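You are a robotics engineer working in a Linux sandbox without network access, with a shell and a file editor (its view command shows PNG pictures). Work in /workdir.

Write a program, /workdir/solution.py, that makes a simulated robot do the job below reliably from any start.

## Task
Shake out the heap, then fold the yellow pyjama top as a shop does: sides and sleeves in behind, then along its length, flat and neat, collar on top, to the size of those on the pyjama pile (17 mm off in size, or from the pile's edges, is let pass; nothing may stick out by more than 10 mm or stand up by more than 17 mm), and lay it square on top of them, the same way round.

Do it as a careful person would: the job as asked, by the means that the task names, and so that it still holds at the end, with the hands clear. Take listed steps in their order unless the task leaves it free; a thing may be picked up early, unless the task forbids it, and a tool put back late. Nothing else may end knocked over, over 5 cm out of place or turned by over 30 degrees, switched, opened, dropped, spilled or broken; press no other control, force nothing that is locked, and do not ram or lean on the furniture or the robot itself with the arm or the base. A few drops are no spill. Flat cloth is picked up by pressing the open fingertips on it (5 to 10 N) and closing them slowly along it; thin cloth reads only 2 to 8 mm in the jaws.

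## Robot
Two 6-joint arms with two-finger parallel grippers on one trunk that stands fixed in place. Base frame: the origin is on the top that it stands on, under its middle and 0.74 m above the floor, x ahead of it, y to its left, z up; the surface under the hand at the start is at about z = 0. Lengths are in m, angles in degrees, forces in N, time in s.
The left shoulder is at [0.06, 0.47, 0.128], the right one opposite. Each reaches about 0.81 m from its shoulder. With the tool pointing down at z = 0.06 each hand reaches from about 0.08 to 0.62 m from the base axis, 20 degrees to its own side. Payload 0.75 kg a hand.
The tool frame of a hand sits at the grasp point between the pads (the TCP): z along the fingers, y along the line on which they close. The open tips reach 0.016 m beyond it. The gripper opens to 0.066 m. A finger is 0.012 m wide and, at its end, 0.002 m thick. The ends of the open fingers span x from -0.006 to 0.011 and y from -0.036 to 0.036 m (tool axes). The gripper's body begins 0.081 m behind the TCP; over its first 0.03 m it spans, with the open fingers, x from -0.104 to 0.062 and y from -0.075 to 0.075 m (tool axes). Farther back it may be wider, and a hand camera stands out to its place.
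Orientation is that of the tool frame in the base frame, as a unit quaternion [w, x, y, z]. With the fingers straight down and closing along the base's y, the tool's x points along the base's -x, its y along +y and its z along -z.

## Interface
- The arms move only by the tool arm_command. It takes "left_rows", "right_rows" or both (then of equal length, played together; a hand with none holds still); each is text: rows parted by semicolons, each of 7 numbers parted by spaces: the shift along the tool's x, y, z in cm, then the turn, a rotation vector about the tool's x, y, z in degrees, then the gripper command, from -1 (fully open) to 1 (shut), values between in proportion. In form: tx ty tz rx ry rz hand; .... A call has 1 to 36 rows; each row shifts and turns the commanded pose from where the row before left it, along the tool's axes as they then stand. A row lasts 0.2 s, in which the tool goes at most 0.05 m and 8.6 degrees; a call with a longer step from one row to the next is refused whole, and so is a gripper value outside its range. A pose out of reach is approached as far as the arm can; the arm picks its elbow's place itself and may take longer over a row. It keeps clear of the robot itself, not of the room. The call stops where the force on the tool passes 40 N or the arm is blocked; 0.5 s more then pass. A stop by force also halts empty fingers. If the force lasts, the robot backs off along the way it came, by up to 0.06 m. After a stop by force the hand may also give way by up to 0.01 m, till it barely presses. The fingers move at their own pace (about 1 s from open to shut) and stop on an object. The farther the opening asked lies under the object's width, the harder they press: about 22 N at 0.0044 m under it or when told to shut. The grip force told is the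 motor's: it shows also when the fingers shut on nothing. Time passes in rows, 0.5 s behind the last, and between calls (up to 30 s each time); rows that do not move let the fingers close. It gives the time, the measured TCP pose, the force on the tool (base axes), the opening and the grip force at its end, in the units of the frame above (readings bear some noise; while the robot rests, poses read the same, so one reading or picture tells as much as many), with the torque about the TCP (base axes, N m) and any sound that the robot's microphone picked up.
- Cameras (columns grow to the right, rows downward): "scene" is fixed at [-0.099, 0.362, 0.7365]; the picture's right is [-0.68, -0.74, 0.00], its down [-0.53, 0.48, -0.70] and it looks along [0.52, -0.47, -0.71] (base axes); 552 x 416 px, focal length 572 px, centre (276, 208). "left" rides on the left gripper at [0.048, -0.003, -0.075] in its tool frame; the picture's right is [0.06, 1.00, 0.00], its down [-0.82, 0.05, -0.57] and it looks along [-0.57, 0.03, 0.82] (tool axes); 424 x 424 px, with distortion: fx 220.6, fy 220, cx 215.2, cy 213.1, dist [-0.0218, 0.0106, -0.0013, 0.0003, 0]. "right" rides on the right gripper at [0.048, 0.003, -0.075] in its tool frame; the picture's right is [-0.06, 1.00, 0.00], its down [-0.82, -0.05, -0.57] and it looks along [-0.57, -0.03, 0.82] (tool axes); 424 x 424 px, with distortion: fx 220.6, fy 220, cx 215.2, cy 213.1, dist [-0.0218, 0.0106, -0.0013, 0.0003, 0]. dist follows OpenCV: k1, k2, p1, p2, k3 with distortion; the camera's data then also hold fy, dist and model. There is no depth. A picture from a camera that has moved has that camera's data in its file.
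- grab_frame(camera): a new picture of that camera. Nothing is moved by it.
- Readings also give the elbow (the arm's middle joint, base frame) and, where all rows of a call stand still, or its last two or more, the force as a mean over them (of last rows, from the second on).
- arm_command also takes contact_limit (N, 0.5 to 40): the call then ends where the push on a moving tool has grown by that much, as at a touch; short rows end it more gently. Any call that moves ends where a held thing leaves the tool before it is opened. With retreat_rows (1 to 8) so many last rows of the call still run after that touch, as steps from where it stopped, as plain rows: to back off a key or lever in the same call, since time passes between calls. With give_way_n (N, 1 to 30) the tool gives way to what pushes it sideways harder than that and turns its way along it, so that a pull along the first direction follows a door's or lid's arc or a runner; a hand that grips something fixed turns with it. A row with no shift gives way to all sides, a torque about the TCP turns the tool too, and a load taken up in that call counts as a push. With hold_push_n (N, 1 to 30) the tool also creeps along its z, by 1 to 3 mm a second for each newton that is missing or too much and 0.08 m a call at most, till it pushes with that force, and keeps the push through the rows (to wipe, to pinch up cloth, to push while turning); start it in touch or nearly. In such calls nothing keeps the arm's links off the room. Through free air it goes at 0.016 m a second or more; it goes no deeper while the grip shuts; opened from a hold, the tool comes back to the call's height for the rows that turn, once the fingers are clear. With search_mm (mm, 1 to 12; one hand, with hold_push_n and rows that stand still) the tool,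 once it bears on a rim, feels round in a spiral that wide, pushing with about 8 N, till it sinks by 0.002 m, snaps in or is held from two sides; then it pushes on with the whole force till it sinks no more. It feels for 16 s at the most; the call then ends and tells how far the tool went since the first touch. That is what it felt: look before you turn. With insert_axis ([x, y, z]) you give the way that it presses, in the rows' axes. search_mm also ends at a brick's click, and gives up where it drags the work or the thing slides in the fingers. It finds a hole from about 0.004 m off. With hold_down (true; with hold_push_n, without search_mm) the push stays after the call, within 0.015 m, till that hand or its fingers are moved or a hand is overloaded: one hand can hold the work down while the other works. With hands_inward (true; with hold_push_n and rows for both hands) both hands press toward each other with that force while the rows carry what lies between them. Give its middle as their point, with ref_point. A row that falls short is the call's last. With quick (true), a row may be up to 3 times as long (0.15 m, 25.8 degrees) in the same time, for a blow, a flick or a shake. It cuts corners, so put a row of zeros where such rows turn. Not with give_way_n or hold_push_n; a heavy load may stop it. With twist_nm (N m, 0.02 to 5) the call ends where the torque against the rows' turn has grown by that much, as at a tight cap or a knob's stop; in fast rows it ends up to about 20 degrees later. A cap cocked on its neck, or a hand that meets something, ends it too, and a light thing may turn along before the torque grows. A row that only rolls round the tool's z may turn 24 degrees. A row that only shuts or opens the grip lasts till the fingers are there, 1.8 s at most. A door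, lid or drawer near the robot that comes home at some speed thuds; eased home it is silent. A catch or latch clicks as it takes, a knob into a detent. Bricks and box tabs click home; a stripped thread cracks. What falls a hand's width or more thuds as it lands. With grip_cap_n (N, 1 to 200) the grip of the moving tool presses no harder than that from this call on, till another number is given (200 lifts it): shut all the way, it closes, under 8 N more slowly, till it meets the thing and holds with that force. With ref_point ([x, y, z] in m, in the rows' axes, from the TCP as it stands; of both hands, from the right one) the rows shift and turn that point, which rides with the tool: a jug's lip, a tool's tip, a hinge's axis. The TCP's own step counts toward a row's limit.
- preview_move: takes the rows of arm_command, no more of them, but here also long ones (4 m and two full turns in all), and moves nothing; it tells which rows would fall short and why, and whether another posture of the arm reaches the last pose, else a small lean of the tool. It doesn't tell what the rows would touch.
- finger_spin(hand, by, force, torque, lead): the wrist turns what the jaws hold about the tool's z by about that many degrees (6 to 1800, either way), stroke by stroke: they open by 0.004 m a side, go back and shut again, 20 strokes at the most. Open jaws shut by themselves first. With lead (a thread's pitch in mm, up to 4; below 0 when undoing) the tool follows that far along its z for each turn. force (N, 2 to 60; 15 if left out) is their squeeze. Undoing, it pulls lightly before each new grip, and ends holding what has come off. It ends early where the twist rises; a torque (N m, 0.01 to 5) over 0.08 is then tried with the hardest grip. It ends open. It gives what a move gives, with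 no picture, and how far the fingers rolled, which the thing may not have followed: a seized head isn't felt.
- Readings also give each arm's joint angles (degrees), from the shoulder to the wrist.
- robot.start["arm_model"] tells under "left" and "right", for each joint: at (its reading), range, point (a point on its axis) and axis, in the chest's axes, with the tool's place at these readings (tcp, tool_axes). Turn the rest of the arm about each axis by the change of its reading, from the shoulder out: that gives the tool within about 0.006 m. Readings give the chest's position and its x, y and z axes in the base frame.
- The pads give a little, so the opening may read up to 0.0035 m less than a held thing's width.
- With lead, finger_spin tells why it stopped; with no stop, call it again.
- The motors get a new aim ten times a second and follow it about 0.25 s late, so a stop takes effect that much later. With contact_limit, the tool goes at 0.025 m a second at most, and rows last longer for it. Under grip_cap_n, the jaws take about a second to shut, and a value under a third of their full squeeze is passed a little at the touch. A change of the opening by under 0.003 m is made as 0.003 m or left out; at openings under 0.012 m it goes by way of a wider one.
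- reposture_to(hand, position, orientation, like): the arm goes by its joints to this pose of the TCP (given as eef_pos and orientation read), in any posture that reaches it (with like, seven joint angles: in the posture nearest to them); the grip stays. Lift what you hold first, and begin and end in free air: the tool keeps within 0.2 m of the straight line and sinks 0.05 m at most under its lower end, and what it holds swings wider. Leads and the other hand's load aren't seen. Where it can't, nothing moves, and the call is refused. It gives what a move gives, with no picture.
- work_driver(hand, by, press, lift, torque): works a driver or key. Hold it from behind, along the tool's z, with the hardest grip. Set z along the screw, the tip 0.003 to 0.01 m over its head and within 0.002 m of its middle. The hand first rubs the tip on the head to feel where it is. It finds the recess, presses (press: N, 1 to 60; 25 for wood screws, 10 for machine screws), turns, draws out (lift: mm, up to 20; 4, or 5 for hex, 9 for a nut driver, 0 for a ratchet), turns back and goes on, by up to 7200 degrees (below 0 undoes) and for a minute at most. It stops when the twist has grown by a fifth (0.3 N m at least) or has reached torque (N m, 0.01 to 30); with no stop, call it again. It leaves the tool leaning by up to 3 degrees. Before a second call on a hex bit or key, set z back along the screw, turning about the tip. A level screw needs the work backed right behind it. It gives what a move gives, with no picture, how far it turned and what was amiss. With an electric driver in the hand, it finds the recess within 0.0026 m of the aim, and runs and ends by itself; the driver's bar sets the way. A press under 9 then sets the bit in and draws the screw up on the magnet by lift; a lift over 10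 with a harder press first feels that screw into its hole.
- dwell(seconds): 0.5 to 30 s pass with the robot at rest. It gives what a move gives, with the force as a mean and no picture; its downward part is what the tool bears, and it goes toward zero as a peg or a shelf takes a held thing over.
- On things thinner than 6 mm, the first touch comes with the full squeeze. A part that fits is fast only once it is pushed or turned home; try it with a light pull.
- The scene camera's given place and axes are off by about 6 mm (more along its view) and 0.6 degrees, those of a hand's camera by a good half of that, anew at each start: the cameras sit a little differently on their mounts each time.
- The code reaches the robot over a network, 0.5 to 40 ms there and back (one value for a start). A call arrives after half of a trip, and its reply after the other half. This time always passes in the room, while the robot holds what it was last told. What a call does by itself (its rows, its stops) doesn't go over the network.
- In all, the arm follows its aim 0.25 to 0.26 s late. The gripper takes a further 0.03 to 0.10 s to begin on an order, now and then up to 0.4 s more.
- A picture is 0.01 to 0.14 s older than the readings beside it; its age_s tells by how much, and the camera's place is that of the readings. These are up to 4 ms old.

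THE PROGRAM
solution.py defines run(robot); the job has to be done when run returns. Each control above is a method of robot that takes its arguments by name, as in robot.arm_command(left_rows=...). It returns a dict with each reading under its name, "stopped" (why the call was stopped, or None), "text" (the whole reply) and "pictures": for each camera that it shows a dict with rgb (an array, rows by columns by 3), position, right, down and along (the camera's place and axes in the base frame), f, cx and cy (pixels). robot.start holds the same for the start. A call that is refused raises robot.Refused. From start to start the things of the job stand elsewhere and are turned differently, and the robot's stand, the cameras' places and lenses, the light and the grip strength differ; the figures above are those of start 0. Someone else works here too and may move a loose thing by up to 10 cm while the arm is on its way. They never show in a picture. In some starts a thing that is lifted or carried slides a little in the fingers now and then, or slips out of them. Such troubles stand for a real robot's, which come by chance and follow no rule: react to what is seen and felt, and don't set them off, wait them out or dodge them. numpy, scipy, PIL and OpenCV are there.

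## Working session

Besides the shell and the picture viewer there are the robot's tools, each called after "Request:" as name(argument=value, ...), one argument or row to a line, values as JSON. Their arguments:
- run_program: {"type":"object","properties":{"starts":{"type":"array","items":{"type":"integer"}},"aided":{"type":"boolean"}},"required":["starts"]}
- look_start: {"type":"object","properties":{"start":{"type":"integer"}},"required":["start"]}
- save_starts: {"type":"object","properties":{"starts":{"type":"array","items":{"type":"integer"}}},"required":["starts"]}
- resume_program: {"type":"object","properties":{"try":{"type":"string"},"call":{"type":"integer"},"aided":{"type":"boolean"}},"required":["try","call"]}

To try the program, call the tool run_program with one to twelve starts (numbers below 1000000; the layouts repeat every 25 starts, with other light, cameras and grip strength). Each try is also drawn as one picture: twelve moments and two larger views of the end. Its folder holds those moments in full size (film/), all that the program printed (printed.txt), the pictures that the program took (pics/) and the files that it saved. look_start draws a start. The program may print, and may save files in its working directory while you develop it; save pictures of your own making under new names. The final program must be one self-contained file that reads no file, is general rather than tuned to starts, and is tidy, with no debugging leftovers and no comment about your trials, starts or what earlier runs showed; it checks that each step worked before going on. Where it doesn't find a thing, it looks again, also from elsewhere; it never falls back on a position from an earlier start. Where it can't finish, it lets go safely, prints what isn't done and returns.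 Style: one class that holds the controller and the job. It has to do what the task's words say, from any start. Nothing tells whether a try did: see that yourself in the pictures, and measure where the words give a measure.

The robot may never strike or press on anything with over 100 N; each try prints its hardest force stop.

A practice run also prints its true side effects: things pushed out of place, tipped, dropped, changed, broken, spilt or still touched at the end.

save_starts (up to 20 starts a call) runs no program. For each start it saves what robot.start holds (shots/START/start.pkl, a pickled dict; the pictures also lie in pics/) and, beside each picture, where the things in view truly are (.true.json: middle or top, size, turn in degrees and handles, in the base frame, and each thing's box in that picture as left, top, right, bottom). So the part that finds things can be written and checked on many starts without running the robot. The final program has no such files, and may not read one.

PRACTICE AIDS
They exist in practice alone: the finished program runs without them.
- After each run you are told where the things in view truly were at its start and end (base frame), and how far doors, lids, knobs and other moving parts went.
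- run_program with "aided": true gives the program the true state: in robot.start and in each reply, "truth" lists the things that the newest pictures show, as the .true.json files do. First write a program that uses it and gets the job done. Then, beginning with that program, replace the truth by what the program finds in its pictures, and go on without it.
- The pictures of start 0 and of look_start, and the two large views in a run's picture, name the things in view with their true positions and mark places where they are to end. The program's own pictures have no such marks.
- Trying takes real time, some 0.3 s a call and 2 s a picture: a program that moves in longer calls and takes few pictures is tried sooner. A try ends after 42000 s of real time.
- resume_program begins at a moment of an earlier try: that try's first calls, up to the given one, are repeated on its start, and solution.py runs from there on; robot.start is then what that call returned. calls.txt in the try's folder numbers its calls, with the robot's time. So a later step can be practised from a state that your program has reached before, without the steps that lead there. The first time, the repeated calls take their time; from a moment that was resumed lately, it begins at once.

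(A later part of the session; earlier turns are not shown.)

```bash
cd /workdir/dev; sed -n 420,745p job.py
```

```text
        inward, hand = tip_of(patch, end, 0.06), "left" if np.linalg.norm(end - SHOULDER["left"]) < 0.74 else "right"
        lowest, highest = (self.level_at(end + 0.03 * inward, margin) for margin in (-0.01, 0.04))
        self.free_end += 100.0
        self.park(*HANDS)
        self.pinch({hand: (end, inward)}, TOP_LAYER_PINCH, level=lowest, doubt=highest - lowest + 0.02)
        self.free_end, (place, R), top = 0.0, self.here(hand), vec(0.44, 0.12 + 0.1 * SIDE[hand], 0.48)
        self.carry(self.shifted(0.06 * UP, [hand]), {hand: ((place + top) / 2 + 0.08 * UP, R, 0.0)}, {hand: (top, R, 0.0)})
        self.carry(*({"pace": 0.15, hand: (top + ahead * along(0), R, 0.0)} for ahead in (0.06, -0.06, 0.06, -0.06, 0.0)), quick=True)
        self.carry(*({"pace": 0.04, hand: (p, R, 0.0)} for p in (top + (0.1, 0, -0.08), vec(0.2, 0.12, 0.02))))
        self.let_go({hand: -0.025 * along(0)})
        self.check_clear(self.see_tangle())

    def check_clear(self, patch):
        if any(self.level_at(point, 0.01) for point in outline(patch)[::10]):
            raise RuntimeError("the top lies against the pile")

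    def shake_open(self, patch, heading):
        """Takes the top by its two corners toward a heading; stretches and shakes it, and lays it so that its other end falls open."""
        self.check_clear(patch)
        ends = min((dict(zip(HANDS, order)) for order in itertools.permutations(corners_toward(patch, heading))),
                   key=lambda ends: max(np.linalg.norm(ends[hand] - SHOULDER[hand]) for hand in HANDS))
        apart = ends["left"] - ends["right"]
        facing, span = wrapped(heading_of(apart) - 90), np.clip(np.linalg.norm(apart) - 0.03, 0.12, 0.42)
        self.pinch({hand: (end, tip_of(patch, end)) for hand, end in ends.items()}, LOOSE_PINCH,
                   {hand: (vec(0.3, 0.1 + SIDE[hand] * span / 2, 0), -facing) for hand in HANDS}, doubt=0.02)
        axes = {hand: upright(turn(UP, -facing) @ self.here(hand)[1]) for hand in HANDS}
        centre = vec(0.4, 0.08, 0.46)
        self.hang(centre, span, axes, facing)
        self.shake(centre, span, axes)
        if span < BODY_WIDTH - 0.03:
            self.move(self.pair(centre, BODY_WIDTH - 0.02, axes), contact_limit=9)
            span = np.linalg.norm(self.tips("left") - self.tips("right")) - 0.01
            self.shake(centre, span, axes)
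        self.carry(*(self.pair((x, 0.09, z), span, axes, pace=0.04) for x, z in ((0.56, 0.42), (0.55, 0.36), (0.2, 0.02))))
        self.let_go({hand: -0.025 * along(0) for hand in HANDS})
        self.free_end = 0.0

    def lay_by_hem(self, top, left_side, hem_far):
        """Hangs the top from its hem, shakes it and lays it along the table, clear of the pile."""
        half, y = top["width"] / 2 - 0.016, np.clip(self.home["outline"][:, 1].max() + 0.296, 0.045, 0.062 if hem_far else 0.1)
        span, (first, last, way) = 2 * half + 0.012, (0.097, 0.535, 1) if hem_far else (0.62, 0.18, -1)
        axes, facing, _ = self.take_end(top, left_side, half, (min(first, last), y))
        if abs(facing) > 45:
            axes = {hand: upright(axes[hand]) for hand in HANDS}
        centre = vec(0.3 if hem_far else 0.45, y, 0.47)
        self.hang(centre, span, axes, facing)
        self.shake(centre, span, axes)
        self.carry(self.pair((first, y, 0.45), span, axes, rows=7), self.pair((first, y, 0.45), span, axes, rows=3),
                   self.pair((first + way * 0.03, y, 0.4), span, axes, rows=2),
                   self.pair((last - way * 0.03, y, 0.035), span, axes, pace=0.04), self.pair((last, y, 0.008), span, axes, rows=2))
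        self.let_go({hand: 0.025 * way * along(0) for hand in HANDS})
        self.free_end = 180.0 if hem_far else 0.0

    def lay_across(self, top, left_side):
        """Puts the hem down a quarter turn round, where each hand can take the corner that the other had."""
        half = top["width"] / 2 - 0.016
        axes, facing, _ = self.take_end(top, left_side, half, (0.34, 0.1), -90.0)
        axes, span = {hand: upright(axes[hand]) for hand in HANDS}, 2 * half + 0.012
        turning = ((0.08, 0.43, -30), (0.13, 0.44, -60), (0.2, 0.42, -90), (0.17, 0.33, -90), (0.2, 0.19, -90), (0.02, 0.03, -90))
        self.carry(self.shifted(0.05 * UP), self.pair((0.36, 0.05, 0.36), span, axes, facing),
                   *(self.pair((0.34, y, z), span, axes, heading) for y, z, heading in turning),
                   self.pair((0.34, -0.01, 0.01), span, axes, -90, rows=2))
        self.let_go({hand: 0.025 * along(-90) for hand in HANDS})
        self.free_end = 90.0

    def smooth_sleeve(self, top, side):
        """Holds the body down with one hand and strokes a sleeve outward with the other, which turns back a curled cuff."""
        hand = hand_for(top, side)
        holder, level = OTHER[hand], 0.01 * UP
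        start, goal, hold = spot(top, 0.345, 0.115 * side), spot(top, 0.305, 0.27 * side), spot(top, 0.345, -0.085 * side)
        spots, openings = {hand: start, holder: hold}, {hand: 0.03, holder: 0.05}
        axes = pinch_axes({hand: (start, np.cross(UP, goal - start)), holder: (hold, along(top["heading"]))})

        def leg(places, **more):
            return {**more, **{each: (place, axes[each], openings[each]) for each, place in places.items()}}

        self.swing({each: (*reaching(each, spots[each] + 0.13 * UP, axes[each]), openings[each]) for each in HANDS})
        self.move(leg({each: spots[each] + 0.03 * UP for each in HANDS}), leg({holder: hold + 0.005 * UP, hand: start + level}, rows=2))
        self.pressed.update(HANDS)
        self.send({holder: [(*self.aim(holder), openings[holder])] * 4}, hold_push_n=12, hold_down=True,
                  insert_axis=(-axes[holder][2]).round(4).tolist())
        self.move(leg({hand: 0.35 * start + 0.65 * goal + level}, pace=0.02), leg({hand: goal + 0.02 * UP}, pace=0.01))
        self.move(leg({each: self.here(each)[0] + 0.13 * UP for each in HANDS}))

    def see_top(self, laid):
        """The top by its hem, or None if no hem shows. `laid` tells how it was last put down: "along", "across" or otherwise."""
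        cloth, depths = self.look((0.36, 0.05), 0.25, 0.002), {"along": 0.22, "across": 0.07}
        top = square_end(cloth["patch"], BODY_WIDTH, depths.get(laid, 0.14), self.free_end if laid in depths else None)
        if not top or top["fit"] < 0.8 or abs(top["width"] - BODY_WIDTH) > 0.035 or laid == "along" and top["length"] < FLAT_LENGTH - 0.03:
            return None
        return dict(top, face_up=area(cloth["white"]) > MOON_AREA,
                    curled=[side for side in (1, -1) if (side * top["local"][:, 1]).max() < SLEEVE_REACH])

    def lay_anew(self, top, laid, repeats, misses):
        """Takes the top up and lays it down in the most telling way that the hands can set about; returns how it was laid.

        A way that has been repeated often, or has lately missed, yields to the next.
        """
        patch = self.cloth["patch"]
        free_end = top["heading"] if top else -90.0 if laid == "shaken" and repeats % 3 == 0 else self.free_end
        ways = [("shaken", self.shake_open, patch, heading) for heading in (free_end, free_end - 90.0)] + [("fetched", self.fetch, patch)]
        if top and (laid != "along" or repeats < 4):
            left_side = 1 if laid == "across" or top["face_up"] else -1
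            facing = wrapped(top["heading"] + 90 - 90 * left_side)
            if -115 < wrapped(facing + 180) < 60:
                ways.insert(0, ("across", self.lay_across, top, -left_side))
            if abs(facing) < 115:
                ways.insert(0, ("along", self.lay_by_hem, top, left_side, abs(top["heading"]) < 135))
        for way in ways[min(max(0, misses - 1), len(ways) - 1):]:
            try:
                way[1](*way[2:])
                return way[0]
            except RuntimeError:
                if self.cloth is None or way is ways[-1]:
                    raise

    def lay_flat(self):
        """Lays the top by its hem, one way and the other, until it lies flat, front down, with its collar toward the robot."""
        laid, repeats, misses = None, 0, 0
        for _ in range(ROUNDS):
            try:
                top = self.see_top(laid)
                if top and laid == "along" and top["curled"]:
                    for side in top["curled"]:
                        self.smooth_sleeve(top, side)
                    top = self.see_top(laid)
                if top and laid == "along" and ready_to_fold(top):
                    return top
                before, laid = laid, self.lay_anew(top, laid, repeats, misses)
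                repeats, misses = 1 + repeats * (laid == before), 0
            except RuntimeError as trouble:
                print(f"While {self.undone}, {trouble}.")
                laid, misses = None, misses + 1
                self.put_down()
        raise RuntimeError("the top does not come to lie flat")

    # ---- Folding.

    def fold_point(self, top, side, start, goal, rise, level):
        """Pinches the edge at (length, aside) on one side, and lays that point of the edge at the goal."""
        hand, inward = hand_for(top, side), -side * along(top["heading"] + 90)
        self.park(*HANDS)
        depth = self.pinch({hand: (spot(top, start[0], side * start[1]), inward)})[hand]
        place, R = self.here(hand)
        self.carry(*({"pace": 0.035, hand: (p, R, 0.0)} for p in arch(place, spot(top, goal[0], side * (goal[1] + depth), level), rise)))
        self.let_go({hand: 0.02 * inward}, 0.028)

    def see_sides(self, top):
        return seen_from(top, outline(self.look(spot(top, 0.21, 0), 0.22, 0.004)["patch"]))

    def fold_sides(self, top):
        """Folds the sides in over the back, first at the hem and then by the sleeves."""
        width = self.home["width"]
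        for side in (1, -1):
            goal = 0.025, width - HEM_ALLOWANCE - top["width"] / 2
            self.persist(lambda: self.see_sides(top),
                         lambda local: self.fold_point(top, side, (0.025, breadth(local, side, 0.025)), goal, 0.068, 0.012))
        for side, level, allowance in zip((1, -1), (0.016, 0.022), SLEEVE_ALLOWANCES):
            goal, rise = (CUFF_LENGTH, width - allowance - CUFF_REACH), 0.85 * (CUFF_REACH - width / 2 - EDGE_PINCH.depth)
            self.persist(lambda: self.see_sides(top), lambda local: self.fold_point(top, side, cuff_of(local, side), goal, rise, level))

    def see_strip(self, top):
        """The top with its sides folded in, and from close by the middle and the width of its hem."""
        strip = square_end(self.look(spot(top, 0.21, 0), 0.2, 0.009)["patch"], self.home["width"], 0.3, top["heading"])
        if not strip or strip["length"] < FLAT_LENGTH - 0.01 or not straight(strip, self.home["width"], 0.08):
            raise RuntimeError("the sides have not come to lie straight")
        close = footprint(self.survey(spot(strip, 0.05, 0), 0.12), 0.009)
        return dict(strip, hem=cross_section(seen_from(strip, outline(close)), 0.03))

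    def fold_length(self, strip):
        """Lays the hem over toward the shoulders, midway between the sides there."""
        lower_half = strip["length"] - self.home["length"] - EXTRA_LENGTH
        (middle, width), there = strip["hem"], cross_section(strip["local"], 2 * lower_half - 0.03)[0]
        half = width / 2 - HEM_INSET
        depths = self.take_end(dict(strip, middle=spot(strip, 0.0, middle)), -1, half, spot(strip, 0.38, 0))[2]
        held = {hand: seen_from(strip, self.tips(hand))[1] - middle - 0.003 * SIDE[hand] for hand in HANDS}
        arches = {hand: arch(self.here(hand)[0], spot(strip, 2 * lower_half - depths[hand] - 0.002, there + held[hand] - 0.002, 0.022), 0.135)
                  for hand in HANDS}
        self.carry(*({"pace": 0.04, **{hand: (p, self.here(hand)[1], 0.0) for hand, p in zip(arches, places)}} for places in zip(*arches.values())))
        self.let_go({hand: 0.01 * along(strip["heading"]) for hand in HANDS}, 0.03)

    def see_pack(self, strip):
        """The folded top by its fold, and how far from that its hem lies."""
        patch = self.look(spot(strip, 0.32, 0), 0.11, 0.014)["patch"]
        pack = square_end(patch, self.home["width"], 0.17, strip["heading"])
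        if not pack or abs(pack["length"] - self.home["length"] - EXTRA_LENGTH + 0.008) > 0.02 or not straight(pack, self.home["width"], 0.06):
            raise RuntimeError("the top has not come to the pile's size")
        return dict(pack, hem=strip["length"] - pack["length"] - FOLD_ALLOWANCE, hem_width=strip["hem"][1], outline=outline(patch))

    # ---- Laying it on the pile.

    def lay_on_pile(self, pack):
        """Lifts the folded top by all the layers of its open end, which turns its front up, and lays it on the pile from the fold on."""
        pile, length = self.pile, pack["hem"] - 0.028
        middle, width = cross_section(pack["local"], length + 0.01)
        inner = min(pack["hem_width"], width - 0.012) / 2 - 0.024
        skew = np.clip(math.degrees(math.asin(min(1.0, (width / 2 + 0.007 - inner) / 0.059))), 38, 54)
        inward = {hand: along(pack["heading"] + 180 - SIDE[hand] * skew) for hand in HANDS}
        grasps = {hand: (spot(pack, length, middle - SIDE[hand] * inner) - CORNER_PINCH.depth * inward[hand], inward[hand]) for hand in HANDS}
        self.pinch(grasps, CORNER_PINCH, {hand: (spot(pile, 0.05, 0.075 * SIDE[hand]), pile["heading"] - heading_of(grasps[hand][1]))
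                                          for hand in HANDS})
        held = {hand: seen_from(pack, self.tips(hand)) - (0, middle) for hand in HANDS}
        axes = {hand: turn(UP, -heading_of(grasps[hand][1])) @ upright(self.here(hand)[1]) for hand in HANDS}
        hang = np.mean([held[hand][0] for hand in HANDS])

        def leg(frame, ahead, high, twist=0.0, **more):
            return {"pace": 0.03, **more, **{hand: (spot(frame, ahead + held[hand][0] - hang, TAUT * SIDE[hand] - held[hand][1], high),
                                                    turn(UP, frame["heading"] + SIDE[hand] * twist) @ axes[hand], 0.0) for hand in HANDS}}

        lift = {"middle": spot(pack, hang, middle), "heading": pack["heading"] + 180}
        self.carry(self.shifted(0.04 * UP + 0.005 * along(lift["heading"])), leg(lift, 0.25 * hang, 0.65 * hang + 0.02, -skew / 2),
                   leg(lift, 0.7 * hang, hang + PILE_TOP + 0.04))
        fold = pack["length"] - SHORTENING - 1.5 * pile["length"]
        landing, last, skew = fold - LANDING, fold + hang, UNTWIST * skew
        over = leg(pile, landing - 0.005, PILE_TOP + hang + 0.03)
        self.carry(over, dict(over, rows=3))
        self.carry(leg(pile, landing + 0.005, PILE_TOP + hang - 0.005),
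                   *(leg(pile, landing + share * (last - landing), PILE_TOP + LAY_LEVEL + high * hang, share * skew)
                     for share, high in ((0.55, 0.58), (0.92, 0.12), (1, 0))),
                   leg(pile, last, PILE_TOP + LAY_LEVEL, skew, rows=2))
        self.let_go({hand: BRUSH * along(pile["heading"] + SIDE[hand] * skew) for hand in HANDS}, 0.032, 0.008)
        self.free_end = pile["heading"]

    def look_over_edges(self, pile):
        """Pictures from right above each edge of the pile, which show truly what overhangs it at whatever height."""
        self.park("left")
        corners = vec(-1, 1, 1, 1, 1, -1, -1, -1).reshape(4, 2) * (pile["length"] / 2, pile["width"] / 2)
        cells, pictures = seen_from(pile, plan_points(0.0)) / np.abs(corners[0]), []
        for a, b in zip(corners, np.roll(corners, 1, axis=0)):
            edge = np.linspace(spot(pile, *a, PILE_TOP + 0.015), spot(pile, *b, PILE_TOP + 0.015), 9)
            points = np.vstack([edge + 0.02 * along(heading) for heading in (0, 90, 180, 270)])
            picture, = self.view_from({"right": overhead_pose("right", edge.mean(0) + 0.25 * UP, points)})
            picture["trust"] = 1 + 30 * (cells @ np.sign((a + b).round(6)) >= np.abs(cells).max(2)).astype(np.uint8)
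            pictures.append(self.placed(picture))
        return pictures

    def see_stack(self):
        """The outline of the top on the pile, as seen from the pile's middle; notes where the pile shows that it has shifted."""
        pictures = self.look_over_edges(self.pile)
        bare = largest_patch(plan(pictures, PILE_TOP - 0.002)[0][..., 1] > 0.5)
        if bare.any():
            shift = np.maximum(0.0, overhangs(self.pile, seen_from(self.pile, outline(bare))) - 0.003) @ (1, -1)
            self.pile = dict(self.pile, middle=spot(self.pile, *shift))
        self.cloth = cloth_in(pictures, PILE_TOP + 0.016)
        if area(self.cloth["white"]) < MOON_AREA / 2:
            raise RuntimeError("the top's front does not show")
        return seen_from(self.pile, outline(self.cloth["patch"]))

    def draw_out(self, local):
        """Draws the upper half by the shoulders toward the pile's end, which rolls the fold in by less, until both ends lie alike."""
        pile, ahead = self.pile, along(self.pile["heading"])
        tips, (collar, fold) = collar_tips(local), overhangs(pile, local)[0]
        short = fold - collar + 0.002
        if -0.014 < short < 0.009:
            return
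        way = (math.copysign(DRAW_SLACK, short) + short / DRAW_GAIN) * ahead
        self.park("right")
        self.pinch({hand: (spot(pile, *tips[hand]), -ahead) for hand in HANDS}, TOP_LAYER_PINCH, level=PILE_TOP + 0.006)
        arches = {hand: arch(self.tips(hand), vec(*(self.tips(hand) + way)[:2], PILE_TOP + 0.016), DRAW_RISE) for hand in HANDS}
        self.carry(*({hand: (p, self.here(hand)[1], 0.0) for hand, p in zip(arches, places)} for places in zip(*arches.values())))
        self.let_go({hand: 0.022 * ahead for hand in HANDS}, 0.03, 0.012)

    def pat(self):
        """Pats the top flat with the open fingertips."""
        self.park("right")
        for length, asides in PATS:
            spots = {hand: spot(self.pile, length, aside, PILE_TOP) for hand, aside in zip(HANDS, asides)}
            axes = pinch_axes({hand: (place, along(self.pile["heading"])) for hand, place in spots.items()})
            self.swing({hand: (*reaching(hand, place + 0.1 * UP, axes[hand]), 0.055) for hand, place in spots.items()})
            self.move(*({"rows": 3, **{hand: (place + high * UP, axes[hand], 0.055) for hand, place in spots.items()}}
                        for high in (0.045, 0.013, 0.013, 0.1)))

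    def true_up(self):
        """Draws and pats the top on the pile until it lies square with it and is of its size."""
        for _ in range(3):
            self.persist(self.see_stack, self.draw_out)
            self.pat()
            fault = fault_of(self.pile, self.see_stack())
            if not fault:
                return
        raise RuntimeError(fault)

    # ---- The job.

    def fold_and_stack(self):
        self.undone = "laying the top flat"
        top = self.lay_flat()
        self.undone = "folding the top"
        self.fold_sides(top)
        strip = self.persist(lambda: self.see_strip(top), self.fold_length)
        pack = self.see_pack(strip)
        self.undone = "laying the top on the pile"
        expected, self.pile = self.pile, self.find_pile(self.pile)
        if not near(self.pile, expected):
            self.home = self.pile
        self.bring_pile(slid(self.pile, way_into_reach(self.pile, pack["outline"][::5])), self.find_pile)
        self.persist(lambda: self.see_pack(strip), self.lay_on_pile)
        self.true_up()

    def work(self):
        pictures = self.take_bearings()
        self.home = self.pile = self.find_pile(pile_in(pictures))
        self.persist(lambda: self.see_heap(pictures), self.spread_heap)
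        for attempt in range(ATTEMPTS):
            try:
                self.fold_and_stack()
                break
            except RuntimeError as trouble:
                if attempt == ATTEMPTS - 1:
                    raise
                print(f"While {self.undone}, {trouble}: shaking it out anew.")
                self.put_down()
                self.persist(self.see_tangle, self.fetch)
                self.pile = self.find_pile(self.pile)
                self.bring_pile(self.home, self.find_pile)
        self.undone = "sliding the pile back to its place"
        self.bring_pile(self.home, self.find_stack)
        self.park(*HANDS)

    def give_up(self):
        """Lets go of the top, puts the pile back and takes the hands clear, each as far as it can be done."""
        for step in (self.put_down, lambda: self.pile and self.bring_pile(self.home, lambda expected: expected), lambda: self.park(*HANDS)):
            with contextlib.suppress(RuntimeError, self.robot.Refused):
                step()
```

```bash
cd /workdir/dev; cat core_see.py core_plan.py
```

```text
def cells_to_table(cells):
    """Table coordinates of OpenCV points (column, row) of the plan view."""
    return PLAN_CORNER + CELL * np.asarray(cells, float).reshape(-1, 2)[:, ::-1]


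def project(picture, points):
    """Pixels of points and their distance ahead of the camera."""
    local = (np.asarray(points, np.float32) - picture["place"].astype(np.float32)) @ picture["view"].astype(np.float32)
    depth = np.maximum(local[..., 2], 1e-3)
    x, y = np.clip(local[..., 0] / depth, -1.6, 1.6), np.clip(local[..., 1] / depth, -1.6, 1.6)
    K, (k1, k2, p1, p2, k3) = lens(picture)
    r2 = x * x + y * y
    radial = 1 + r2 * (k1 + r2 * (k2 + r2 * k3))
    u = K[0, 0] * (x * radial + 2 * p1 * x * y + p2 * (r2 + 2 * x * x)) + K[0, 2]
    v = K[1, 1] * (y * radial + p1 * (r2 + 2 * y * y) + 2 * p2 * x * y) + K[1, 2]
    return np.stack([u, v], -1).astype(np.float32), depth


def plan_points(height, step=1):
    rows, columns = np.mgrid[:PLAN_SHAPE[0]:step, :PLAN_SHAPE[1]:step]
    return np.stack([PLAN_CORNER[0] + CELL * rows, PLAN_CORNER[1] + CELL * columns, np.full(rows.shape, height)], -1).astype(np.float32)


def colour_layers(picture):
    """Per pixel, from 0 to 255: yellow cloth, the pile's top, white print, and not hidden by the robot.

    Colours are judged against the wood of the table in the same picture.
    """
    def chroma(blur):
        smooth = cv2.GaussianBlur(picture["rgb"].astype(np.float32), (0, 0), blur)
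        log = np.log(smooth + 3)
        return np.stack([log[..., 0] - log[..., 1], log[..., 1] - log[..., 2], smooth.max(2)], -1)

    fine, coarse, fingers = chroma(0.7), chroma(1.6), finger_mask(picture)
    on_table = cv2.remap(coarse * (1 - fingers)[..., None], project(picture, plan_points(0.0, 3))[0], None, cv2.INTER_NEAREST)
    warm = on_table[(on_table[..., 0] > 0.08) & (on_table[..., 1] > 0.2) & (on_table[..., 2] > 35)]
    if len(warm) < 50:
        return np.zeros(fingers.shape + (4,), np.uint8)
    tint = warm[:, 1] - warm[:, 0]
    wood = np.median(warm[tint < np.percentile(tint, 15) + 0.16], 0)
    red, yellow = fine[..., 0] - wood[0], fine[..., 1] - wood[1]
    neutral = (np.abs(coarse[..., 0] - wood[0] + 0.25) < 0.22) & (np.abs(coarse[..., 1] - wood[1] + 0.42) < 0.25)
    robot = (neutral & (coarse[..., 2] < 0.55 * wood[2])) | (coarse[..., 2] < 0.2 * wood[2])
    hidden = cv2.dilate(cv2.morphologyEx(robot.astype(np.uint8), cv2.MORPH_OPEN, square(5)) | fingers,
                        square(7))
    cloth = np.clip((yellow - red - 0.05) / 0.26, 0, 1) * (red > -0.3) * (yellow > 0)
    pile = np.clip((-red - 0.2) / 0.35, 0, 1) * np.clip((yellow + 0.8) / 0.2, 0, 1)
    white = (yellow < -0.25) & (red > -0.42) & (fine[..., 2] > 0.85 * wood[2])
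    return (255 * np.stack([cloth, pile, white, 1 - hidden], -1)).round().astype(np.uint8)


def plan_views(pictures, height):
    """Each picture's colour layers laid on a level plane, and how much each cell of it counts."""
    points = plan_points(height)
    for picture in pictures:
        pixels, depth = project(picture, points)
        flat = cv2.remap(picture["layers"], pixels, None, cv2.INTER_LINEAR) / np.float32(255)
        steep = (picture["place"][2] - height) / np.linalg.norm(points - picture["place"].astype(np.float32), axis=2)
        yield flat[..., :3], (flat[..., 3] > 0.99) * np.clip(steep - 0.35, 0, 1) ** 2 / depth ** 2 * picture.get("trust", 1)


def plan(pictures, height):
    """The blended plan view: layers for cloth, pile and print, and where anything was seen."""
    blend = total = 0
    for layers, weight in plan_views(pictures, height):
        blend, total = blend + layers * weight[..., None], total + weight
    return blend / (total[..., None] + 1e-9), total > 0


def square(size):
    return np.ones((size, size), np.uint8)


def area(mask):
    return float(mask.sum()) * CELL ** 2


def centre_of(patch):
    return vec(*cells_to_table(cv2.findNonZero(patch)).mean(0), 0.0)


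def largest_patch(mask):
    """The largest connected part of a mask, with its holes filled."""
    mask = cv2.morphologyEx(mask.astype(np.uint8), cv2.MORPH_OPEN, square(3))
    contours = cv2.findContours(mask, cv2.RETR_EXTERNAL, cv2.CHAIN_APPROX_NONE)[0]
    patch = np.zeros(mask.shape, np.uint8)
    if contours:
        cv2.drawContours(patch, [max(contours, key=cv2.contourArea)], -1, 1, cv2.FILLED)
    return patch


def outline(patch):
    """Points on the table round a patch."""
    contours = cv2.findContours(patch, cv2.RETR_EXTERNAL, cv2.CHAIN_APPROX_NONE)[0]
    if not contours:
        raise RuntimeError("the cloth is not to be seen")
    return cells_to_table(max(contours, key=len))


def cloth_in(pictures, height):
    """The yellow top in plan: its patch, the white print on it, and whether all of its edge is in view."""
    layers, seen = plan(pictures, height)
    yellow = largest_patch(layers[..., 0] > 0.5)
    hull = cv2.fillConvexPoly(np.zeros_like(yellow), cv2.convexHull(cv2.findNonZero(yellow)), 1) if yellow.any() else yellow
    white = cv2.morphologyEx((layers[..., 2] > 0.5).astype(np.uint8), cv2.MORPH_OPEN, square(3)) & hull
    patch = largest_patch(cv2.morphologyEx(yellow | white, cv2.MORPH_CLOSE, square(3)))
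    return {"patch": patch, "white": white, "height": height,
            "whole": area(patch) > 0.01 and area(cv2.dilate(patch, square(5)) & (1 - patch) & ~seen) < 0.0002}


def bared(cloth, pictures):
    """How much of the place where the cloth was seen shows none in newer pictures."""
    layers, seen = plan(pictures, cloth["height"])
    inside = cv2.erode(cloth["patch"], square(13)) & (1 - cv2.dilate(cloth["white"], square(21)))
    return area(cv2.morphologyEx(inside & seen & (np.maximum(layers[..., 0], layers[..., 2]) < 0.2), cv2.MORPH_OPEN, square(9)))


def footprint(pictures, height=0.006):
    """The part of the table that a heap covers from all sides."""
    return largest_patch(sum(weight * ((np.maximum(layers[..., 0], layers[..., 2]) < 0.3) - 0.12)
                             for layers, weight in plan_views(pictures, height)) < 0)


def distance_field(patch):
    """A function that tells how far points lie outside a patch (below zero: inside)."""
    field = cv2.distanceTransform(1 - patch, cv2.DIST_L2, 5) - cv2.distanceTransform(patch, cv2.DIST_L2, 5)
    field = CELL * (field - 0.5 * np.sign(field))
    return lambda points: map_coordinates(field, ((np.asarray(points)[:, :2] - PLAN_CORNER) / CELL).T, order=1, mode="nearest")


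def tip_of(patch, point, radius=0.035):
    """The direction in which the cloth spreads from a point of its outline."""
    near = cells_to_table(cv2.findNonZero(patch)) - point[:2]
    return unit(vec(*near[np.linalg.norm(near, axis=1) < radius].mean(0), 0.0))


def far_ends(patch):
    """The two points of a patch that lie farthest apart."""
    hull = [vec(*point, 0) for point in cv2.convexHull(outline(patch).astype(np.float32)).reshape(-1, 2)]
    return max(itertools.combinations(hull, 2), key=lambda two: np.linalg.norm(two[0] - two[1]))


def extreme(patch, heading):
    """The point of a patch that lies farthest toward a heading."""
    edge = outline(patch)
    return vec(*edge[np.argmax(edge @ along(heading)[:2])], 0)


def corners_toward(patch, heading):
    """The two corners of a patch's end toward a heading, far enough apart for both hands."""
    for skew in (45, 58, 68):
        corners = extreme(patch, heading - skew), extreme(patch, heading + skew)
        if np.linalg.norm(corners[0] - corners[1]) > 0.11:
            return corners
    return far_ends(patch)


def spot(end, length, aside, height=0.0):
    """A point given by its distance from a square end, along the cloth and to the left of that."""
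    return end["middle"] + length * along(end["heading"]) + aside * along(end["heading"] + 90) + height * UP


def seen_from(end, points):
    """Distances of table points from a square end, along the cloth and to the left of that."""
    return (np.asarray(points)[..., :2] - end["middle"][:2]) @ np.stack([along(end["heading"]), along(end["heading"] + 90)], 1)[:2]


def square_end(patch, width, depth, near=None):
    """The end of a patch that is most like the end of a strip of this width, with straight sides `depth` long.

    Gives its middle, the heading into the cloth, its width, the share of its edges that lie as they should,
    the length of the patch and its outline as seen from there.
    """
    distance = distance_field(patch)
    across, down = np.linspace(-0.45, 0.45, 31), np.linspace(0.012, depth, 20)

    def misses(x):
        end = {"middle": vec(x[0], x[1], 0), "heading": 1000 * x[2]}
        return distance(np.vstack([spot(end, 0.0, x[3] * across[:, None])] + [spot(end, down[:, None], side * x[3] / 2) for side in (-1, 1)]))

    edge = outline(patch)
    centre = centre_of(patch)[:2]
    corners = cv2.approxPolyDP(cv2.convexHull(edge.astype(np.float32)), 0.004, True).reshape(-1, 2)
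    guesses = []
    for a, b in itertools.permutations(corners.astype(float), 2):
        heading = heading_of(b - a) + 90
        if 0.6 * width < np.linalg.norm(b - a) < 1.25 * width and along(heading)[:2] @ (centre - a) > 0:
            if near is None or abs(wrapped(heading - near)) < 35:
                guesses.append(vec(*(a + b) / 2, heading / 1000, np.linalg.norm(b - a)))
    fits = []
    for x in sorted(guesses, key=lambda x: np.minimum(np.abs(misses(x)), 0.03).sum())[:6]:
        for scale in (0.01, 0.003):
            x = least_squares(misses, x, loss="cauchy", f_scale=scale, x_scale=0.01, diff_step=1e-3, max_nfev=25).x
        fit = np.mean(1 / (1 + (misses(x) / 0.007) ** 4))
        fits.append((fit - 2 * abs(x[3] - width), {"middle": vec(x[0], x[1], 0), "heading": wrapped(1000 * x[2]), "width": x[3], "fit": fit}))
    if not fits:
        return None
    end = max(fits, key=lambda item: item[0])[1]
    local = seen_from(end, edge)
    return dict(end, length=local[np.abs(local[:, 1]) < 0.085, 0].max() + CELL / 2, local=local)


def breadth(local, side, length):
    """How far an outline, as seen from a square end, reaches to one side at a distance from that end."""
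    apart = np.abs(local[:, 0] - length)
    return (side * local[apart < apart.min() + 0.004, 1]).max()


def cross_section(local, length):
    """The middle and the width of an outline at a distance from a square end."""
    left, right = breadth(local, 1, length), breadth(local, -1, length)
    return (left - right) / 2, left + right


def cuff_of(local, side):
    """The place, along and aside, at which to take the cuff of an outline."""
    length = local[side * local[:, 1] > (side * local[:, 1]).max() - 0.004, 0].mean() - 0.012
    return length, breadth(local, side, length)


def collar_tips(local):
    """By hand, the ends of the collar in an outline."""
    chest = local[np.abs(local[:, 0] - local[:, 0].max() + 0.06) < 0.02, 1]
    middle, tips = (chest.max() + chest.min()) / 2, {}
    for hand in HANDS:
        aside = SIDE[hand] * (local[:, 1] - middle)
        tips[hand] = local[np.argmax(local[:, 0] - 10 * (aside - 0.058) ** 2 - (aside < 0.045))]
    return tips


def pile_in(pictures):
    """The pile's top: its middle, the heading of its collar, its size and its outline; None if it does not show."""
    layers = plan(pictures, PILE_TOP - 0.002)[0]
    patch = largest_patch(layers[..., 1] > 0.5)
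    moon = patch & (layers[..., 2] > 0.5)
    end = square_end(patch, 0.18, 0.17, heading_of(centre_of(patch) - centre_of(moon))) if moon.any() else None
    return end and dict(end, middle=spot(end, end["length"] / 2, 0), length=end["length"] + RIM, width=end["width"] + RIM,
                        outline=outline(patch))


def overhangs(pile, local):
    """How far an outline, as seen from the pile, reaches beyond its edges: [[collar, fold], [left, right]]."""
    return np.stack([local.max(0), -local.min(0)], 1) - vec(pile["length"], pile["width"])[:, None] / 2


def fault_of(pile, local):
    """What is amiss with the outline of the top on the pile, if anything."""
    beyond = overhangs(pile, local)
    if beyond.sum(1).min() < LEAST or beyond.sum(1).max() > MOST:
        return "the top has not come to the pile's size"
    if beyond.min() < LEAST or beyond.max() > MOST:
        return "the top has not come to lie square on the pile"
    edges = [[breadth(local[:, ::-1], -1, aside) - pile["length"] / 2 for aside in np.linspace(-0.07, 0.07, 15)]]
    edges += [[breadth(local, side, length) - pile["width"] / 2 for length in np.linspace(-0.09, 0.06, 15)] for side in (1, -1)]
    if np.min(edges) < -0.03 or np.max(np.max(edges, 1) - np.median(edges, 1)) > 0.011:
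        return "an edge of the top is not straight"
    return None


def hand_for(end, side):
    """The hand that is nearer to a side of cloth which lies along the table."""
    return "left" if side * along(end["heading"] + 90)[1] > 0 else "right"


def ready_to_fold(top):
    return (not top["face_up"] and not top["curled"] and top["fit"] > 0.93 and top["length"] > FLAT_LENGTH
            and abs(top["heading"]) > 171 and top["middle"][0] < 0.58)


def straight(end, width, short):
    """Whether folded cloth has even sides about a width apart, up to `short` of its far end."""
    sides = np.array([[breadth(end["local"], side, length) for length in np.arange(0.02, end["length"] - short, 0.01)] for side in (1, -1)])
    return np.ptp(sides, axis=1).max() < EVEN and abs(sides.max(1).sum() - width) < EVEN + 0.002


def arch(start, goal, rise):
    """Points on the way over which an edge is folded, with a rest at the goal."""
    return [start + (goal - start) * (1 - math.cos(a)) / 2 + rise * math.sin(a) * UP for a in np.radians([36, 72, 108, 144, 180, 180])]


def near(pile, goal):
    ahead, aside = seen_from(goal, pile["middle"])
    return abs(aside) < 0.022 and math.hypot(ahead, aside) < 0.04 and abs(wrapped(pile["heading"] - goal["heading"])) < 15


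def slid(pile, way, share=1.0):
    """The pile after a share of a way: (distance to its left, its turn)."""
    distance, twist = share * way[0], share * way[1]
    chord = distance * np.sinc(twist / 360) * along(pile["heading"] + 90 + twist / 2)
    return dict(pile, middle=pile["middle"] + chord, heading=pile["heading"] + twist)


def way_to(pile, goal):
    """The way that comes nearest to bringing the pile to a goal pose."""
    def misses(way):
        there = slid(pile, way)
        return np.append((there["middle"] - goal["middle"])[:2], 0.0015 * wrapped(there["heading"] - goal["heading"]))

    distance, twist = least_squares(misses, (seen_from(pile, goal["middle"])[1], 0.0), x_scale=(0.01, 5)).x
    return distance, np.clip(twist, -300 * abs(distance), 300 * abs(distance))


def pushing_point(way):
    """Where, along the pile's side, a push makes it take a way."""
    return 0.014 * math.radians(way[1]) / way[0]


def pushing(hand, pile, way, first, last, leans):
    """Fingertip poses that steer the pile between two shares of a way, or None if the hand cannot follow."""
    side = -math.copysign(1, way[0])
    stages = [(slid(pile, way, first), 0.036)] + [(slid(pile, way, share), -0.006) for share in np.linspace(first, last, 6)]
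    for nearer, lean, yaw in itertools.product((0.0, 0.025), leans, (90, -90)):
        point = np.clip(pushing_point(way), -0.065, 0.045) - nearer
        poses = [(spot(stage, max(point, -0.065), side * (pile["width"] / 2 + gap), 0.012),
                  tool_axes(stage["heading"] + yaw, lean, stage["heading"] - 90 * side)) for stage, gap in stages]
        if all(feasible(hand, p - TIP * R[:, 2], R) for p, R in poses):
            if np.ptp([inverse_kinematics(hand, p - TIP * R[:, 2], R)[5] for p, R in poses]) < 180:
                return poses
    return None


def pushes(pile, way, tiers=3):
    """The hands and their poses that slide the pile, in one push or two; None if they cannot.

    Fingers that lean well back touch the lowest top alone, so that the others ride on it.
    """
    for leans, share in itertools.product(((30, 35, 25, 40, 45, 50), (20, 15, 10), (5, 0))[:tiers], (0.0, 0.4, 0.6, 0.25)):
        rest = pushing("right", pile, way, share, 1.0, leans)
        first = rest and share and pushing("left", pile, way, 0.0, share, (30, 40, 50, 58))
        if rest and (first or not share):
            return [(hand, poses) for hand, poses in (("left", first), ("right", rest)) if poses]
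    return None


def possible_way(pile, goal):
    """The way that the hands can follow which is most like the best one toward a goal pose, with its pushes."""
    distance, twist = way_to(pile, goal)
    for share, more in itertools.product((1.0, 0.93, 0.75, 0.5), (0, -4, 4, -8, 8, -13, 13)):
        way = share * distance, share * (twist + more)
        planned = pushes(pile, way)
        if planned:
            return way, planned
    raise RuntimeError("the hands cannot get behind the pile")


def way_into_reach(pile, cloth):
    """The way on which to slide the pile so that both hands reach it, short of the cloth and with a way back."""
    options = []
    for way in itertools.product(np.arange(0.03, 0.36, 0.015), range(-60, 61, 5)):
        there = slid(pile, way)
        room = np.hypot(*np.maximum(0, np.abs(seen_from(there, cloth)) - (pile["length"] / 2, pile["width"] / 2)).T).min()
        first, last = (spot(there, ahead, 0.075) - SHOULDER["left"] for ahead in (-0.13, 0.095))
        reach = max(np.hypot(*first[:2]) - 0.02, np.hypot(*last[:2]))
        cramped = max(0, 0.19 - np.hypot(*(spot(there, -0.115, -0.075) - SHOULDER["right"])[:2]))
        if room > 0.025 and first[0] > 0.0 and reach < 0.75 and there["middle"][1] < cloth[:, 1].min() and abs(pushing_point(way)) < 0.075:
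            options.append((10 * max(0, reach - 0.66) + 10 * max(0, 0.08 - first[0]) + 10 * cramped + 0.5 * way[0]
                            + 0.0015 * abs(way[1]) / way[0], way))
    for _, way in sorted(options):
        if pushes(pile, way, 2) and pushes(slid(pile, way), way_to(slid(pile, way), pile), 2):
            return way
    raise RuntimeError("the pile cannot be brought within reach of both hands")
```

```bash
cd /workdir/dev; cat core_cam.py; cat fk; cat fake2.py
```

```text
def camera_axes(picture):
    u, _, v = np.linalg.svd(np.stack([picture["right"], picture["down"], picture["along"]], 1))
    return u @ v


def lens(picture):
    K = np.array([[picture["f"], 0, picture["cx"]], [0, picture.get("fy", picture["f"]), picture["cy"]], [0, 0, 1]], float)
    return K, np.asarray(picture.get("dist", np.zeros(5)), float)


def sight_rays(picture, pixels):
    """Unit directions, in the camera's axes, of pixels."""
    flat = cv2.undistortPoints(np.asarray(pixels, float).reshape(-1, 1, 2), *lens(picture)).reshape(-1, 2)
    rays = np.c_[flat, np.ones(len(flat))]
    return rays / np.linalg.norm(rays, axis=1, keepdims=True)


def finger_mask(picture):
    """The pixels that the open fingers hide in a hand camera's picture."""
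    mask = np.zeros(picture["rgb"].shape[:2], np.uint8)
    if "dist" in picture:
        cv2.fillPoly(mask, [np.array([(160, 150), (0, 188), (0, 424), (80, 424), (165, 195)]),
                            np.array([(278, 150), (424, 188), (424, 424), (345, 424), (275, 195)])], 1)
    return mask


def features(picture):
    """Sight rays and descriptors of the picture's distinct spots, the black robot left out."""
    rgb = picture["rgb"]
    value = cv2.GaussianBlur(rgb.max(2), (0, 0), 2)
    hidden = cv2.dilate((value < 0.42 * np.median(value)).astype(np.uint8), np.ones((7, 7), np.uint8)) | finger_mask(picture)
    spots, described = cv2.SIFT_create(700, contrastThreshold=0.012).detectAndCompute(
        cv2.cvtColor(rgb, cv2.COLOR_RGB2GRAY), 255 * (1 - hidden))
    if len(spots) < 2:
        return np.zeros((0, 3)), np.zeros((0, 128), np.float32)
    return sight_rays(picture, [s.pt for s in spots]), np.sqrt(described / (described.sum(1, keepdims=True) + 1e-9))


def corrected_camera(picture, errors):
    """Place and axes of a camera, given the errors of its mount and of its arm's joint readings."""
    position, axes = np.asarray(picture["position"], float), picture["axes"]
    mount_turn = cv2.Rodrigues(errors[6:9])[0]
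    if picture["camera"] == "scene":
        return position + errors[9:], mount_turn @ axes
    p, R = forward_kinematics(picture["camera"], picture["joints"])[:2]
    q, S = forward_kinematics(picture["camera"], picture["joints"] + np.degrees(errors[:6]))[:2]
    return q + S @ (R.T @ (position - p) + errors[9:]), S @ mount_turn @ R.T @ axes


def calibrate(pictures):
    """Errors of joints and mounts that make the sight rays to matching spots meet; and the rays that do, per camera."""
    found = [features(picture) for picture in pictures]
    matcher, pairs = cv2.BFMatcher(), []
    for i, (rays_i, described_i) in enumerate(found):
        for j, (rays_j, described_j) in enumerate(found[:i]):
            if min(len(rays_i), len(rays_j)) < 2 or np.linalg.norm(pictures[i]["position"] - pictures[j]["position"]) < 0.02:
                continue
            good = [m for m, second in matcher.knnMatch(described_i, described_j, k=2) if m.distance < 0.78 * second.distance]
            if len(good) >= 6:
                pairs += [(i, j, *rays_i[m.queryIdx], *rays_j[m.trainIdx]) for m in good]
    if not pairs:
        raise RuntimeError("the cameras show nothing to take their bearings from")
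    pairs = np.array(pairs)
    first, second = pairs[:, 0].astype(int), pairs[:, 1].astype(int)
    cameras = HANDS + ("scene",)
    owner = np.array([cameras.index(picture["camera"]) for picture in pictures])
    arm_spread = [0.02, 0.01, 0.01] + [0.06] * 3 + [0.005] * 3 + [0.003] * 3
    spread = np.array(arm_spread * 2 + [1e-6] * 6 + [0.008] * 3 + [0.006] * 3)

    def misses(x):
        placed = [corrected_camera(picture, x.reshape(3, 12)[k]) for picture, k in zip(pictures, owner)]
        positions, axes = np.array([c[0] for c in placed]), np.array([c[1] for c in placed])
        a = np.einsum("nij,nj->ni", axes[first], pairs[:, 2:5])
        b = np.einsum("nij,nj->ni", axes[second], pairs[:, 5:8])
        base = positions[first] - positions[second]
        normal_a, normal_b = np.cross(base, a), np.cross(base, b)
        return (a * normal_b).sum(1) / np.sqrt((normal_a ** 2).sum(1) + (normal_b ** 2).sum(1) + 1e-12)

    x = np.zeros(len(spread))
    for scale in [0.06] * 3 + [0.03] * 3 + [0.012] * 3 + [0.006] * 3 + [0.003] * 5:
        miss = misses(x)
        weight = 0.3 / scale ** 2 / (1 + (miss / scale) ** 2) ** 2
        slopes = np.stack([(misses(x + 1e-6 * step) - miss) / 1e-6 for step in np.eye(len(x))], 1)
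        x -= np.linalg.solve(slopes.T @ (slopes * weight[:, None]) + np.diag(spread ** -2.0),
                             slopes.T @ (weight * miss) + x / spread ** 2)
    meet = np.abs(misses(x)) < 0.004
    support = {camera: int(np.sum(meet & ((owner[first] == k) | (owner[second] == k)))) for k, camera in enumerate(cameras)}
    return dict(zip(cameras, x.reshape(3, 12))), support


#!/bin/bash
cd /workdir; python3 dev/fake2.py 0 1 2 3 4 5 6 7 8 9 10 11 12 > /tmp/a.txt 2>&1 & python3 dev/fake2.py 13 14 15 16 17 18 19 20 21 22 23 24 > /tmp/b.txt 2>&1; wait
cat /tmp/a.txt /tmp/b.txt | cut -c1-130 | uniq -w 25 | grep -v "pretend\|^done\| real \|slipped or caught\.$" | paste -sd' ' | sed 's/releases [0-9]*/\n/g' | grep -n -v "^ *sim time [0-9]* $"
"""kinematic stand-in with a flat painted world"""
import random, pickle, sys, os, glob, json, numpy as np, cv2
from scipy.spatial.transform import Rotation as Rot
src = open('/workdir/solution.py').read(); ns = {}; exec(src, ns); globals().update({k: v for k, v in ns.items() if not k.startswith('__')})
def shirt(kind, hem, heading):
    e = {"middle": vec(*hem, 0), "heading": heading}
    h = {"flat": [(0, .162), (.25, .162), (.245, .22), (.33, .236), (.375, .155), (.43, .058), (.41, 0)],
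         "flop": [(0, .162), (.2, .162), (.26, .24), (.28, .22), (.28, 0)], "strip": [(0, .095), (.41, .095), (.43, .058), (.41, 0)],
         "laid": [(0, .095), (.21, .095), (.229, .058), (.21, 0)], "pack": [(.19, .095), (.41, .095), (.43, .058), (.41, 0)]}[kind]
    P = np.array([spot(e, *q, {"laid": 0.056, "pack": 0.014, "strip": 0.009}.get(kind, 0)) for q in h + [(a, -b) for a, b in h[::-1]]])
    return P, [spot(e, .015, .15), spot(e, .015, -.15), spot(e, .32, -.25), spot(e, .32, .25)]
class Fake:
    class Refused(Exception): pass
    def __init__(s, n):
        s.start = pickle.load(open(f'/workdir/shots/{n}/start.pkl', 'rb')); s.cur = dict(s.start); s.t = 0; s.n = n
        s.P = {h: (np.array(s.start[h + '_eef_pos']), Rot.from_quat(np.roll(s.start[h + '_orientation'], -1))) for h in HANDS}
        s.mount = {}
        for h in HANDS:
            p, R = s.P[h]; pic = s.start['pictures'][h]; s.mount[h] = (R.inv().apply(pic['position'] - p), R.inv().as_matrix() @ camera_axes(pic))
        for f in glob.glob(f'/workdir/shots/{n}/pics/*.true.json'):
            for t in json.load(open(f))['things']:
                if 'folded' in t['name'] and t['centre'][2] > 0.025: s.pile = t
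        s.B = n % 25 in (2, 5, 8, 9, 11, 12, 20, 21, 23); s.releases = 0; s.closed = False; s.low = 9; s.gap = 9
    def arm_command(s, quick=False, **kw):
        for h in HANDS:
            if h + '_rows' not in kw: continue
            p, R = s.P[h]; rows = [np.array(r.split(), float) for r in kw[h + '_rows'].split(';')]; k = 3 if quick else 1
            assert len(rows) <= 36
            for r in rows:
                assert np.linalg.norm(r[:3]) <= 5.0 * k and np.linalg.norm(r[3:6]) <= 8.6 * k and abs(r[6]) <= 1, r
                p = p + R.apply(r[:3] / 100); R = R * Rot.from_rotvec(r[3:6], degrees=True)
                if s.t > 3 and not feasible(h, p, R.as_matrix(), -0.5): print('infeasible', s.t, h, p.round(3), inverse_kinematics(h, p, R.as_matrix()))
            if 'hold_push_n' in kw: p = p + 0.008 * R.apply(kw.get('insert_axis', [0, 0, 1]))
            s.P[h] = (p, R); s.cur[h + '_eef_pos'] = list(p); s.cur[h + '_orientation'] = list(np.roll(R.as_quat(), 1)); s.cur[h + '_finger_gap'] = max(0.004, 0.033 * (1 - r[6]))
            if 'hold_push_n' in kw: s.P[h] = (p + 0.005 * R.apply(kw.get('insert_axis', [0, 0, 1])), R)
            q = inverse_kinematics(h, p, R.as_matrix()) * JOINT_SIGN[h]; s.cur[h + '_joint angles'] = list(np.insert(q, 2, 0))
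        closed = any(s.cur[h + '_finger_gap'] < 0.005 for h in HANDS); s.releases += s.closed and not closed; s.closed = closed
        s.t += 0.5 + 0.2 * len(rows); s.cur['time_s'] = s.t; s.cur['stopped'] = None
        if closed and 'hold_push_n' not in kw and random.random() < s.chance:
            s.cur['stopped'] = 'left the tool'; s.cur[random.choice([h for h in HANDS if s.cur[h + '_finger_gap'] < 0.005]) + '_finger_gap'] = 0.0
        return dict(s.cur)
    def reposture_to(s, hand, position, orientation, like=None):
        s.P[hand] = (np.array(position), Rot.from_quat(np.roll(orientation, -1))); s.t += 1
        return dict(s.cur)
    state = 'heap'; chance = float(os.environ.get('SLIP', 0))
    def world(s):
        k = s.state; hem, hd = (0.548, 0.05), 178
        if k == 'heap': return np.array([(.2, .07, 0), (.224, .156, 0), (.33, .14, 0), (.39, .02, 0), (.344, -.056, 0), (.25, -.03, 0)]) + float(os.environ.get('SHIFT', 0)) * along(137.5 * s.n), None, None
        if k == 'bunch': return np.array([(.2, .12, 0), (.3, .2, 0), (.55, .28, 0), (.6, .15, 0), (.5, .08, 0), (.3, .07, 0)]), None, None
        if k == 'lay1': return (*shirt('flop', (0.49, 0.03), 176), vec(0.25, 0.04, 0) if s.B else None)
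        if k == 'opened': return (*shirt('flop', (0.54, 0.09), 176), vec(0.3, 0.09, 0) if s.B else None)
        if k == 'across': return (*shirt('flop', (0.34, -0.03), 92), None)
        if k == 'near': return (*shirt('flat', (0.165, 0.05), 2), vec(0.42, 0.04, 0))
        if k == 'laid':
            e = {"middle": vec(*s.pile['centre'][:2], 0), "heading": s.pile['yaw'] + 90}
            return (*shirt('laid', spot(e, -0.1145, 0)[:2], e['heading']), spot(e, -0.04, 0, 0.056))
        return (*shirt(k, hem, hd), None)
    def grab_frame(s, camera):
        pic = dict(s.start['pictures'][camera])
        if camera in HANDS:
            p, R = s.P[camera]; pic['position'] = p + R.apply(s.mount[camera][0]); pic['right'], pic['down'], pic['along'] = (R.as_matrix() @ s.mount[camera][1]).T
        pic['place'], pic['view'] = np.array(pic['position']), camera_axes(pic)
        im = np.zeros_like(pic['rgb']); im[:] = (165, 120, 78)
        def fill(P, c):
            P = np.vstack([np.linspace(a, b, 20) for a, b in zip(P, np.roll(P, -1, 0))]); cv2.fillPoly(im, [np.round(project(pic, P)[0] * 8).astype('i4')], c, cv2.LINE_AA, 3)
        disc = lambda c: np.array([c + 0.03 * along(a) for a in range(0, 360, 20)])
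        e = {"middle": vec(*s.pile['centre'][:2], 0.04), "heading": s.pile['yaw'] + 90}
        fill(np.array([spot(e, *q) for q in ((-.11, .09), (.095, .09), (.11, .055), (.095, 0), (.11, -.055), (.095, -.09), (-.11, -.09))]), (60, 130, 120)); fill(disc(spot(e, -0.04, 0)), (220, 220, 215))
        P, own, moon = s.world(); fill(P, (175, 138, 58))
        if moon is not None: fill(disc(moon), (220, 220, 215))
        pic['rgb'] = im; s.t += 0.05
        return dict(s.cur, pictures={camera: pic}, truth=[dict(name='yellow', neck=[0,0,1], top_z=0, own_corners=0)])
def hook(r):
    J = ns['Job']
    def after(name, f):
        def g(self, *a):
            out = getattr(J, name)(self, *a); f(self, *a); return out
        setattr(ns['Dev'], name, g)
    to = lambda k: lambda self, *a: setattr(r, 'state', k)
    after('slide', lambda self, way: setattr(r, 'pile', dict(centre=self.pile['middle'], yaw=self.pile['heading'] - 90)))
    for name, k in dict(spread_heap='lay1', shake_open='opened', lay_across='across', fold_sides='strip', fold_length='pack', lay_on_pile='laid').items(): after(name, to(k))
    after('lay_by_hem', lambda self, top, side, far: setattr(r, 'state', 'flat' if far else 'near'))
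    def clear(self, patch):
        if caller_is('fetch'): r.state = 'bunch'
        else: J.check_clear(self, patch)
    caller_is = lambda n: sys._getframe(2).f_code.co_name == n
    ns['Dev'].check_clear = clear
    fails = [1] * int(os.environ.get('REDO', 0))
    def check(self, *a):
        if fails: fails.pop(); raise RuntimeError('pretend')
    after('true_up', check)
if __name__ == '__main__':
    ns['calibrate'] = lambda pics: ({c: np.zeros(12) for c in HANDS + ('scene',)}, {c: 9999 for c in HANDS + ('scene',)})
    for n in sys.argv[1:]:
        os.system(f'rm -rf /tmp/fk_start{n}; mkdir -p /tmp/fk_start{n}'); os.chdir(f'/tmp/fk_start{n}'); random.seed(int(n))
        r = Fake(int(n)); hook(r); ns['run'](r); sys.stdout.write(f'sim time {round(r.t)} releases {r.releases}\n')
```

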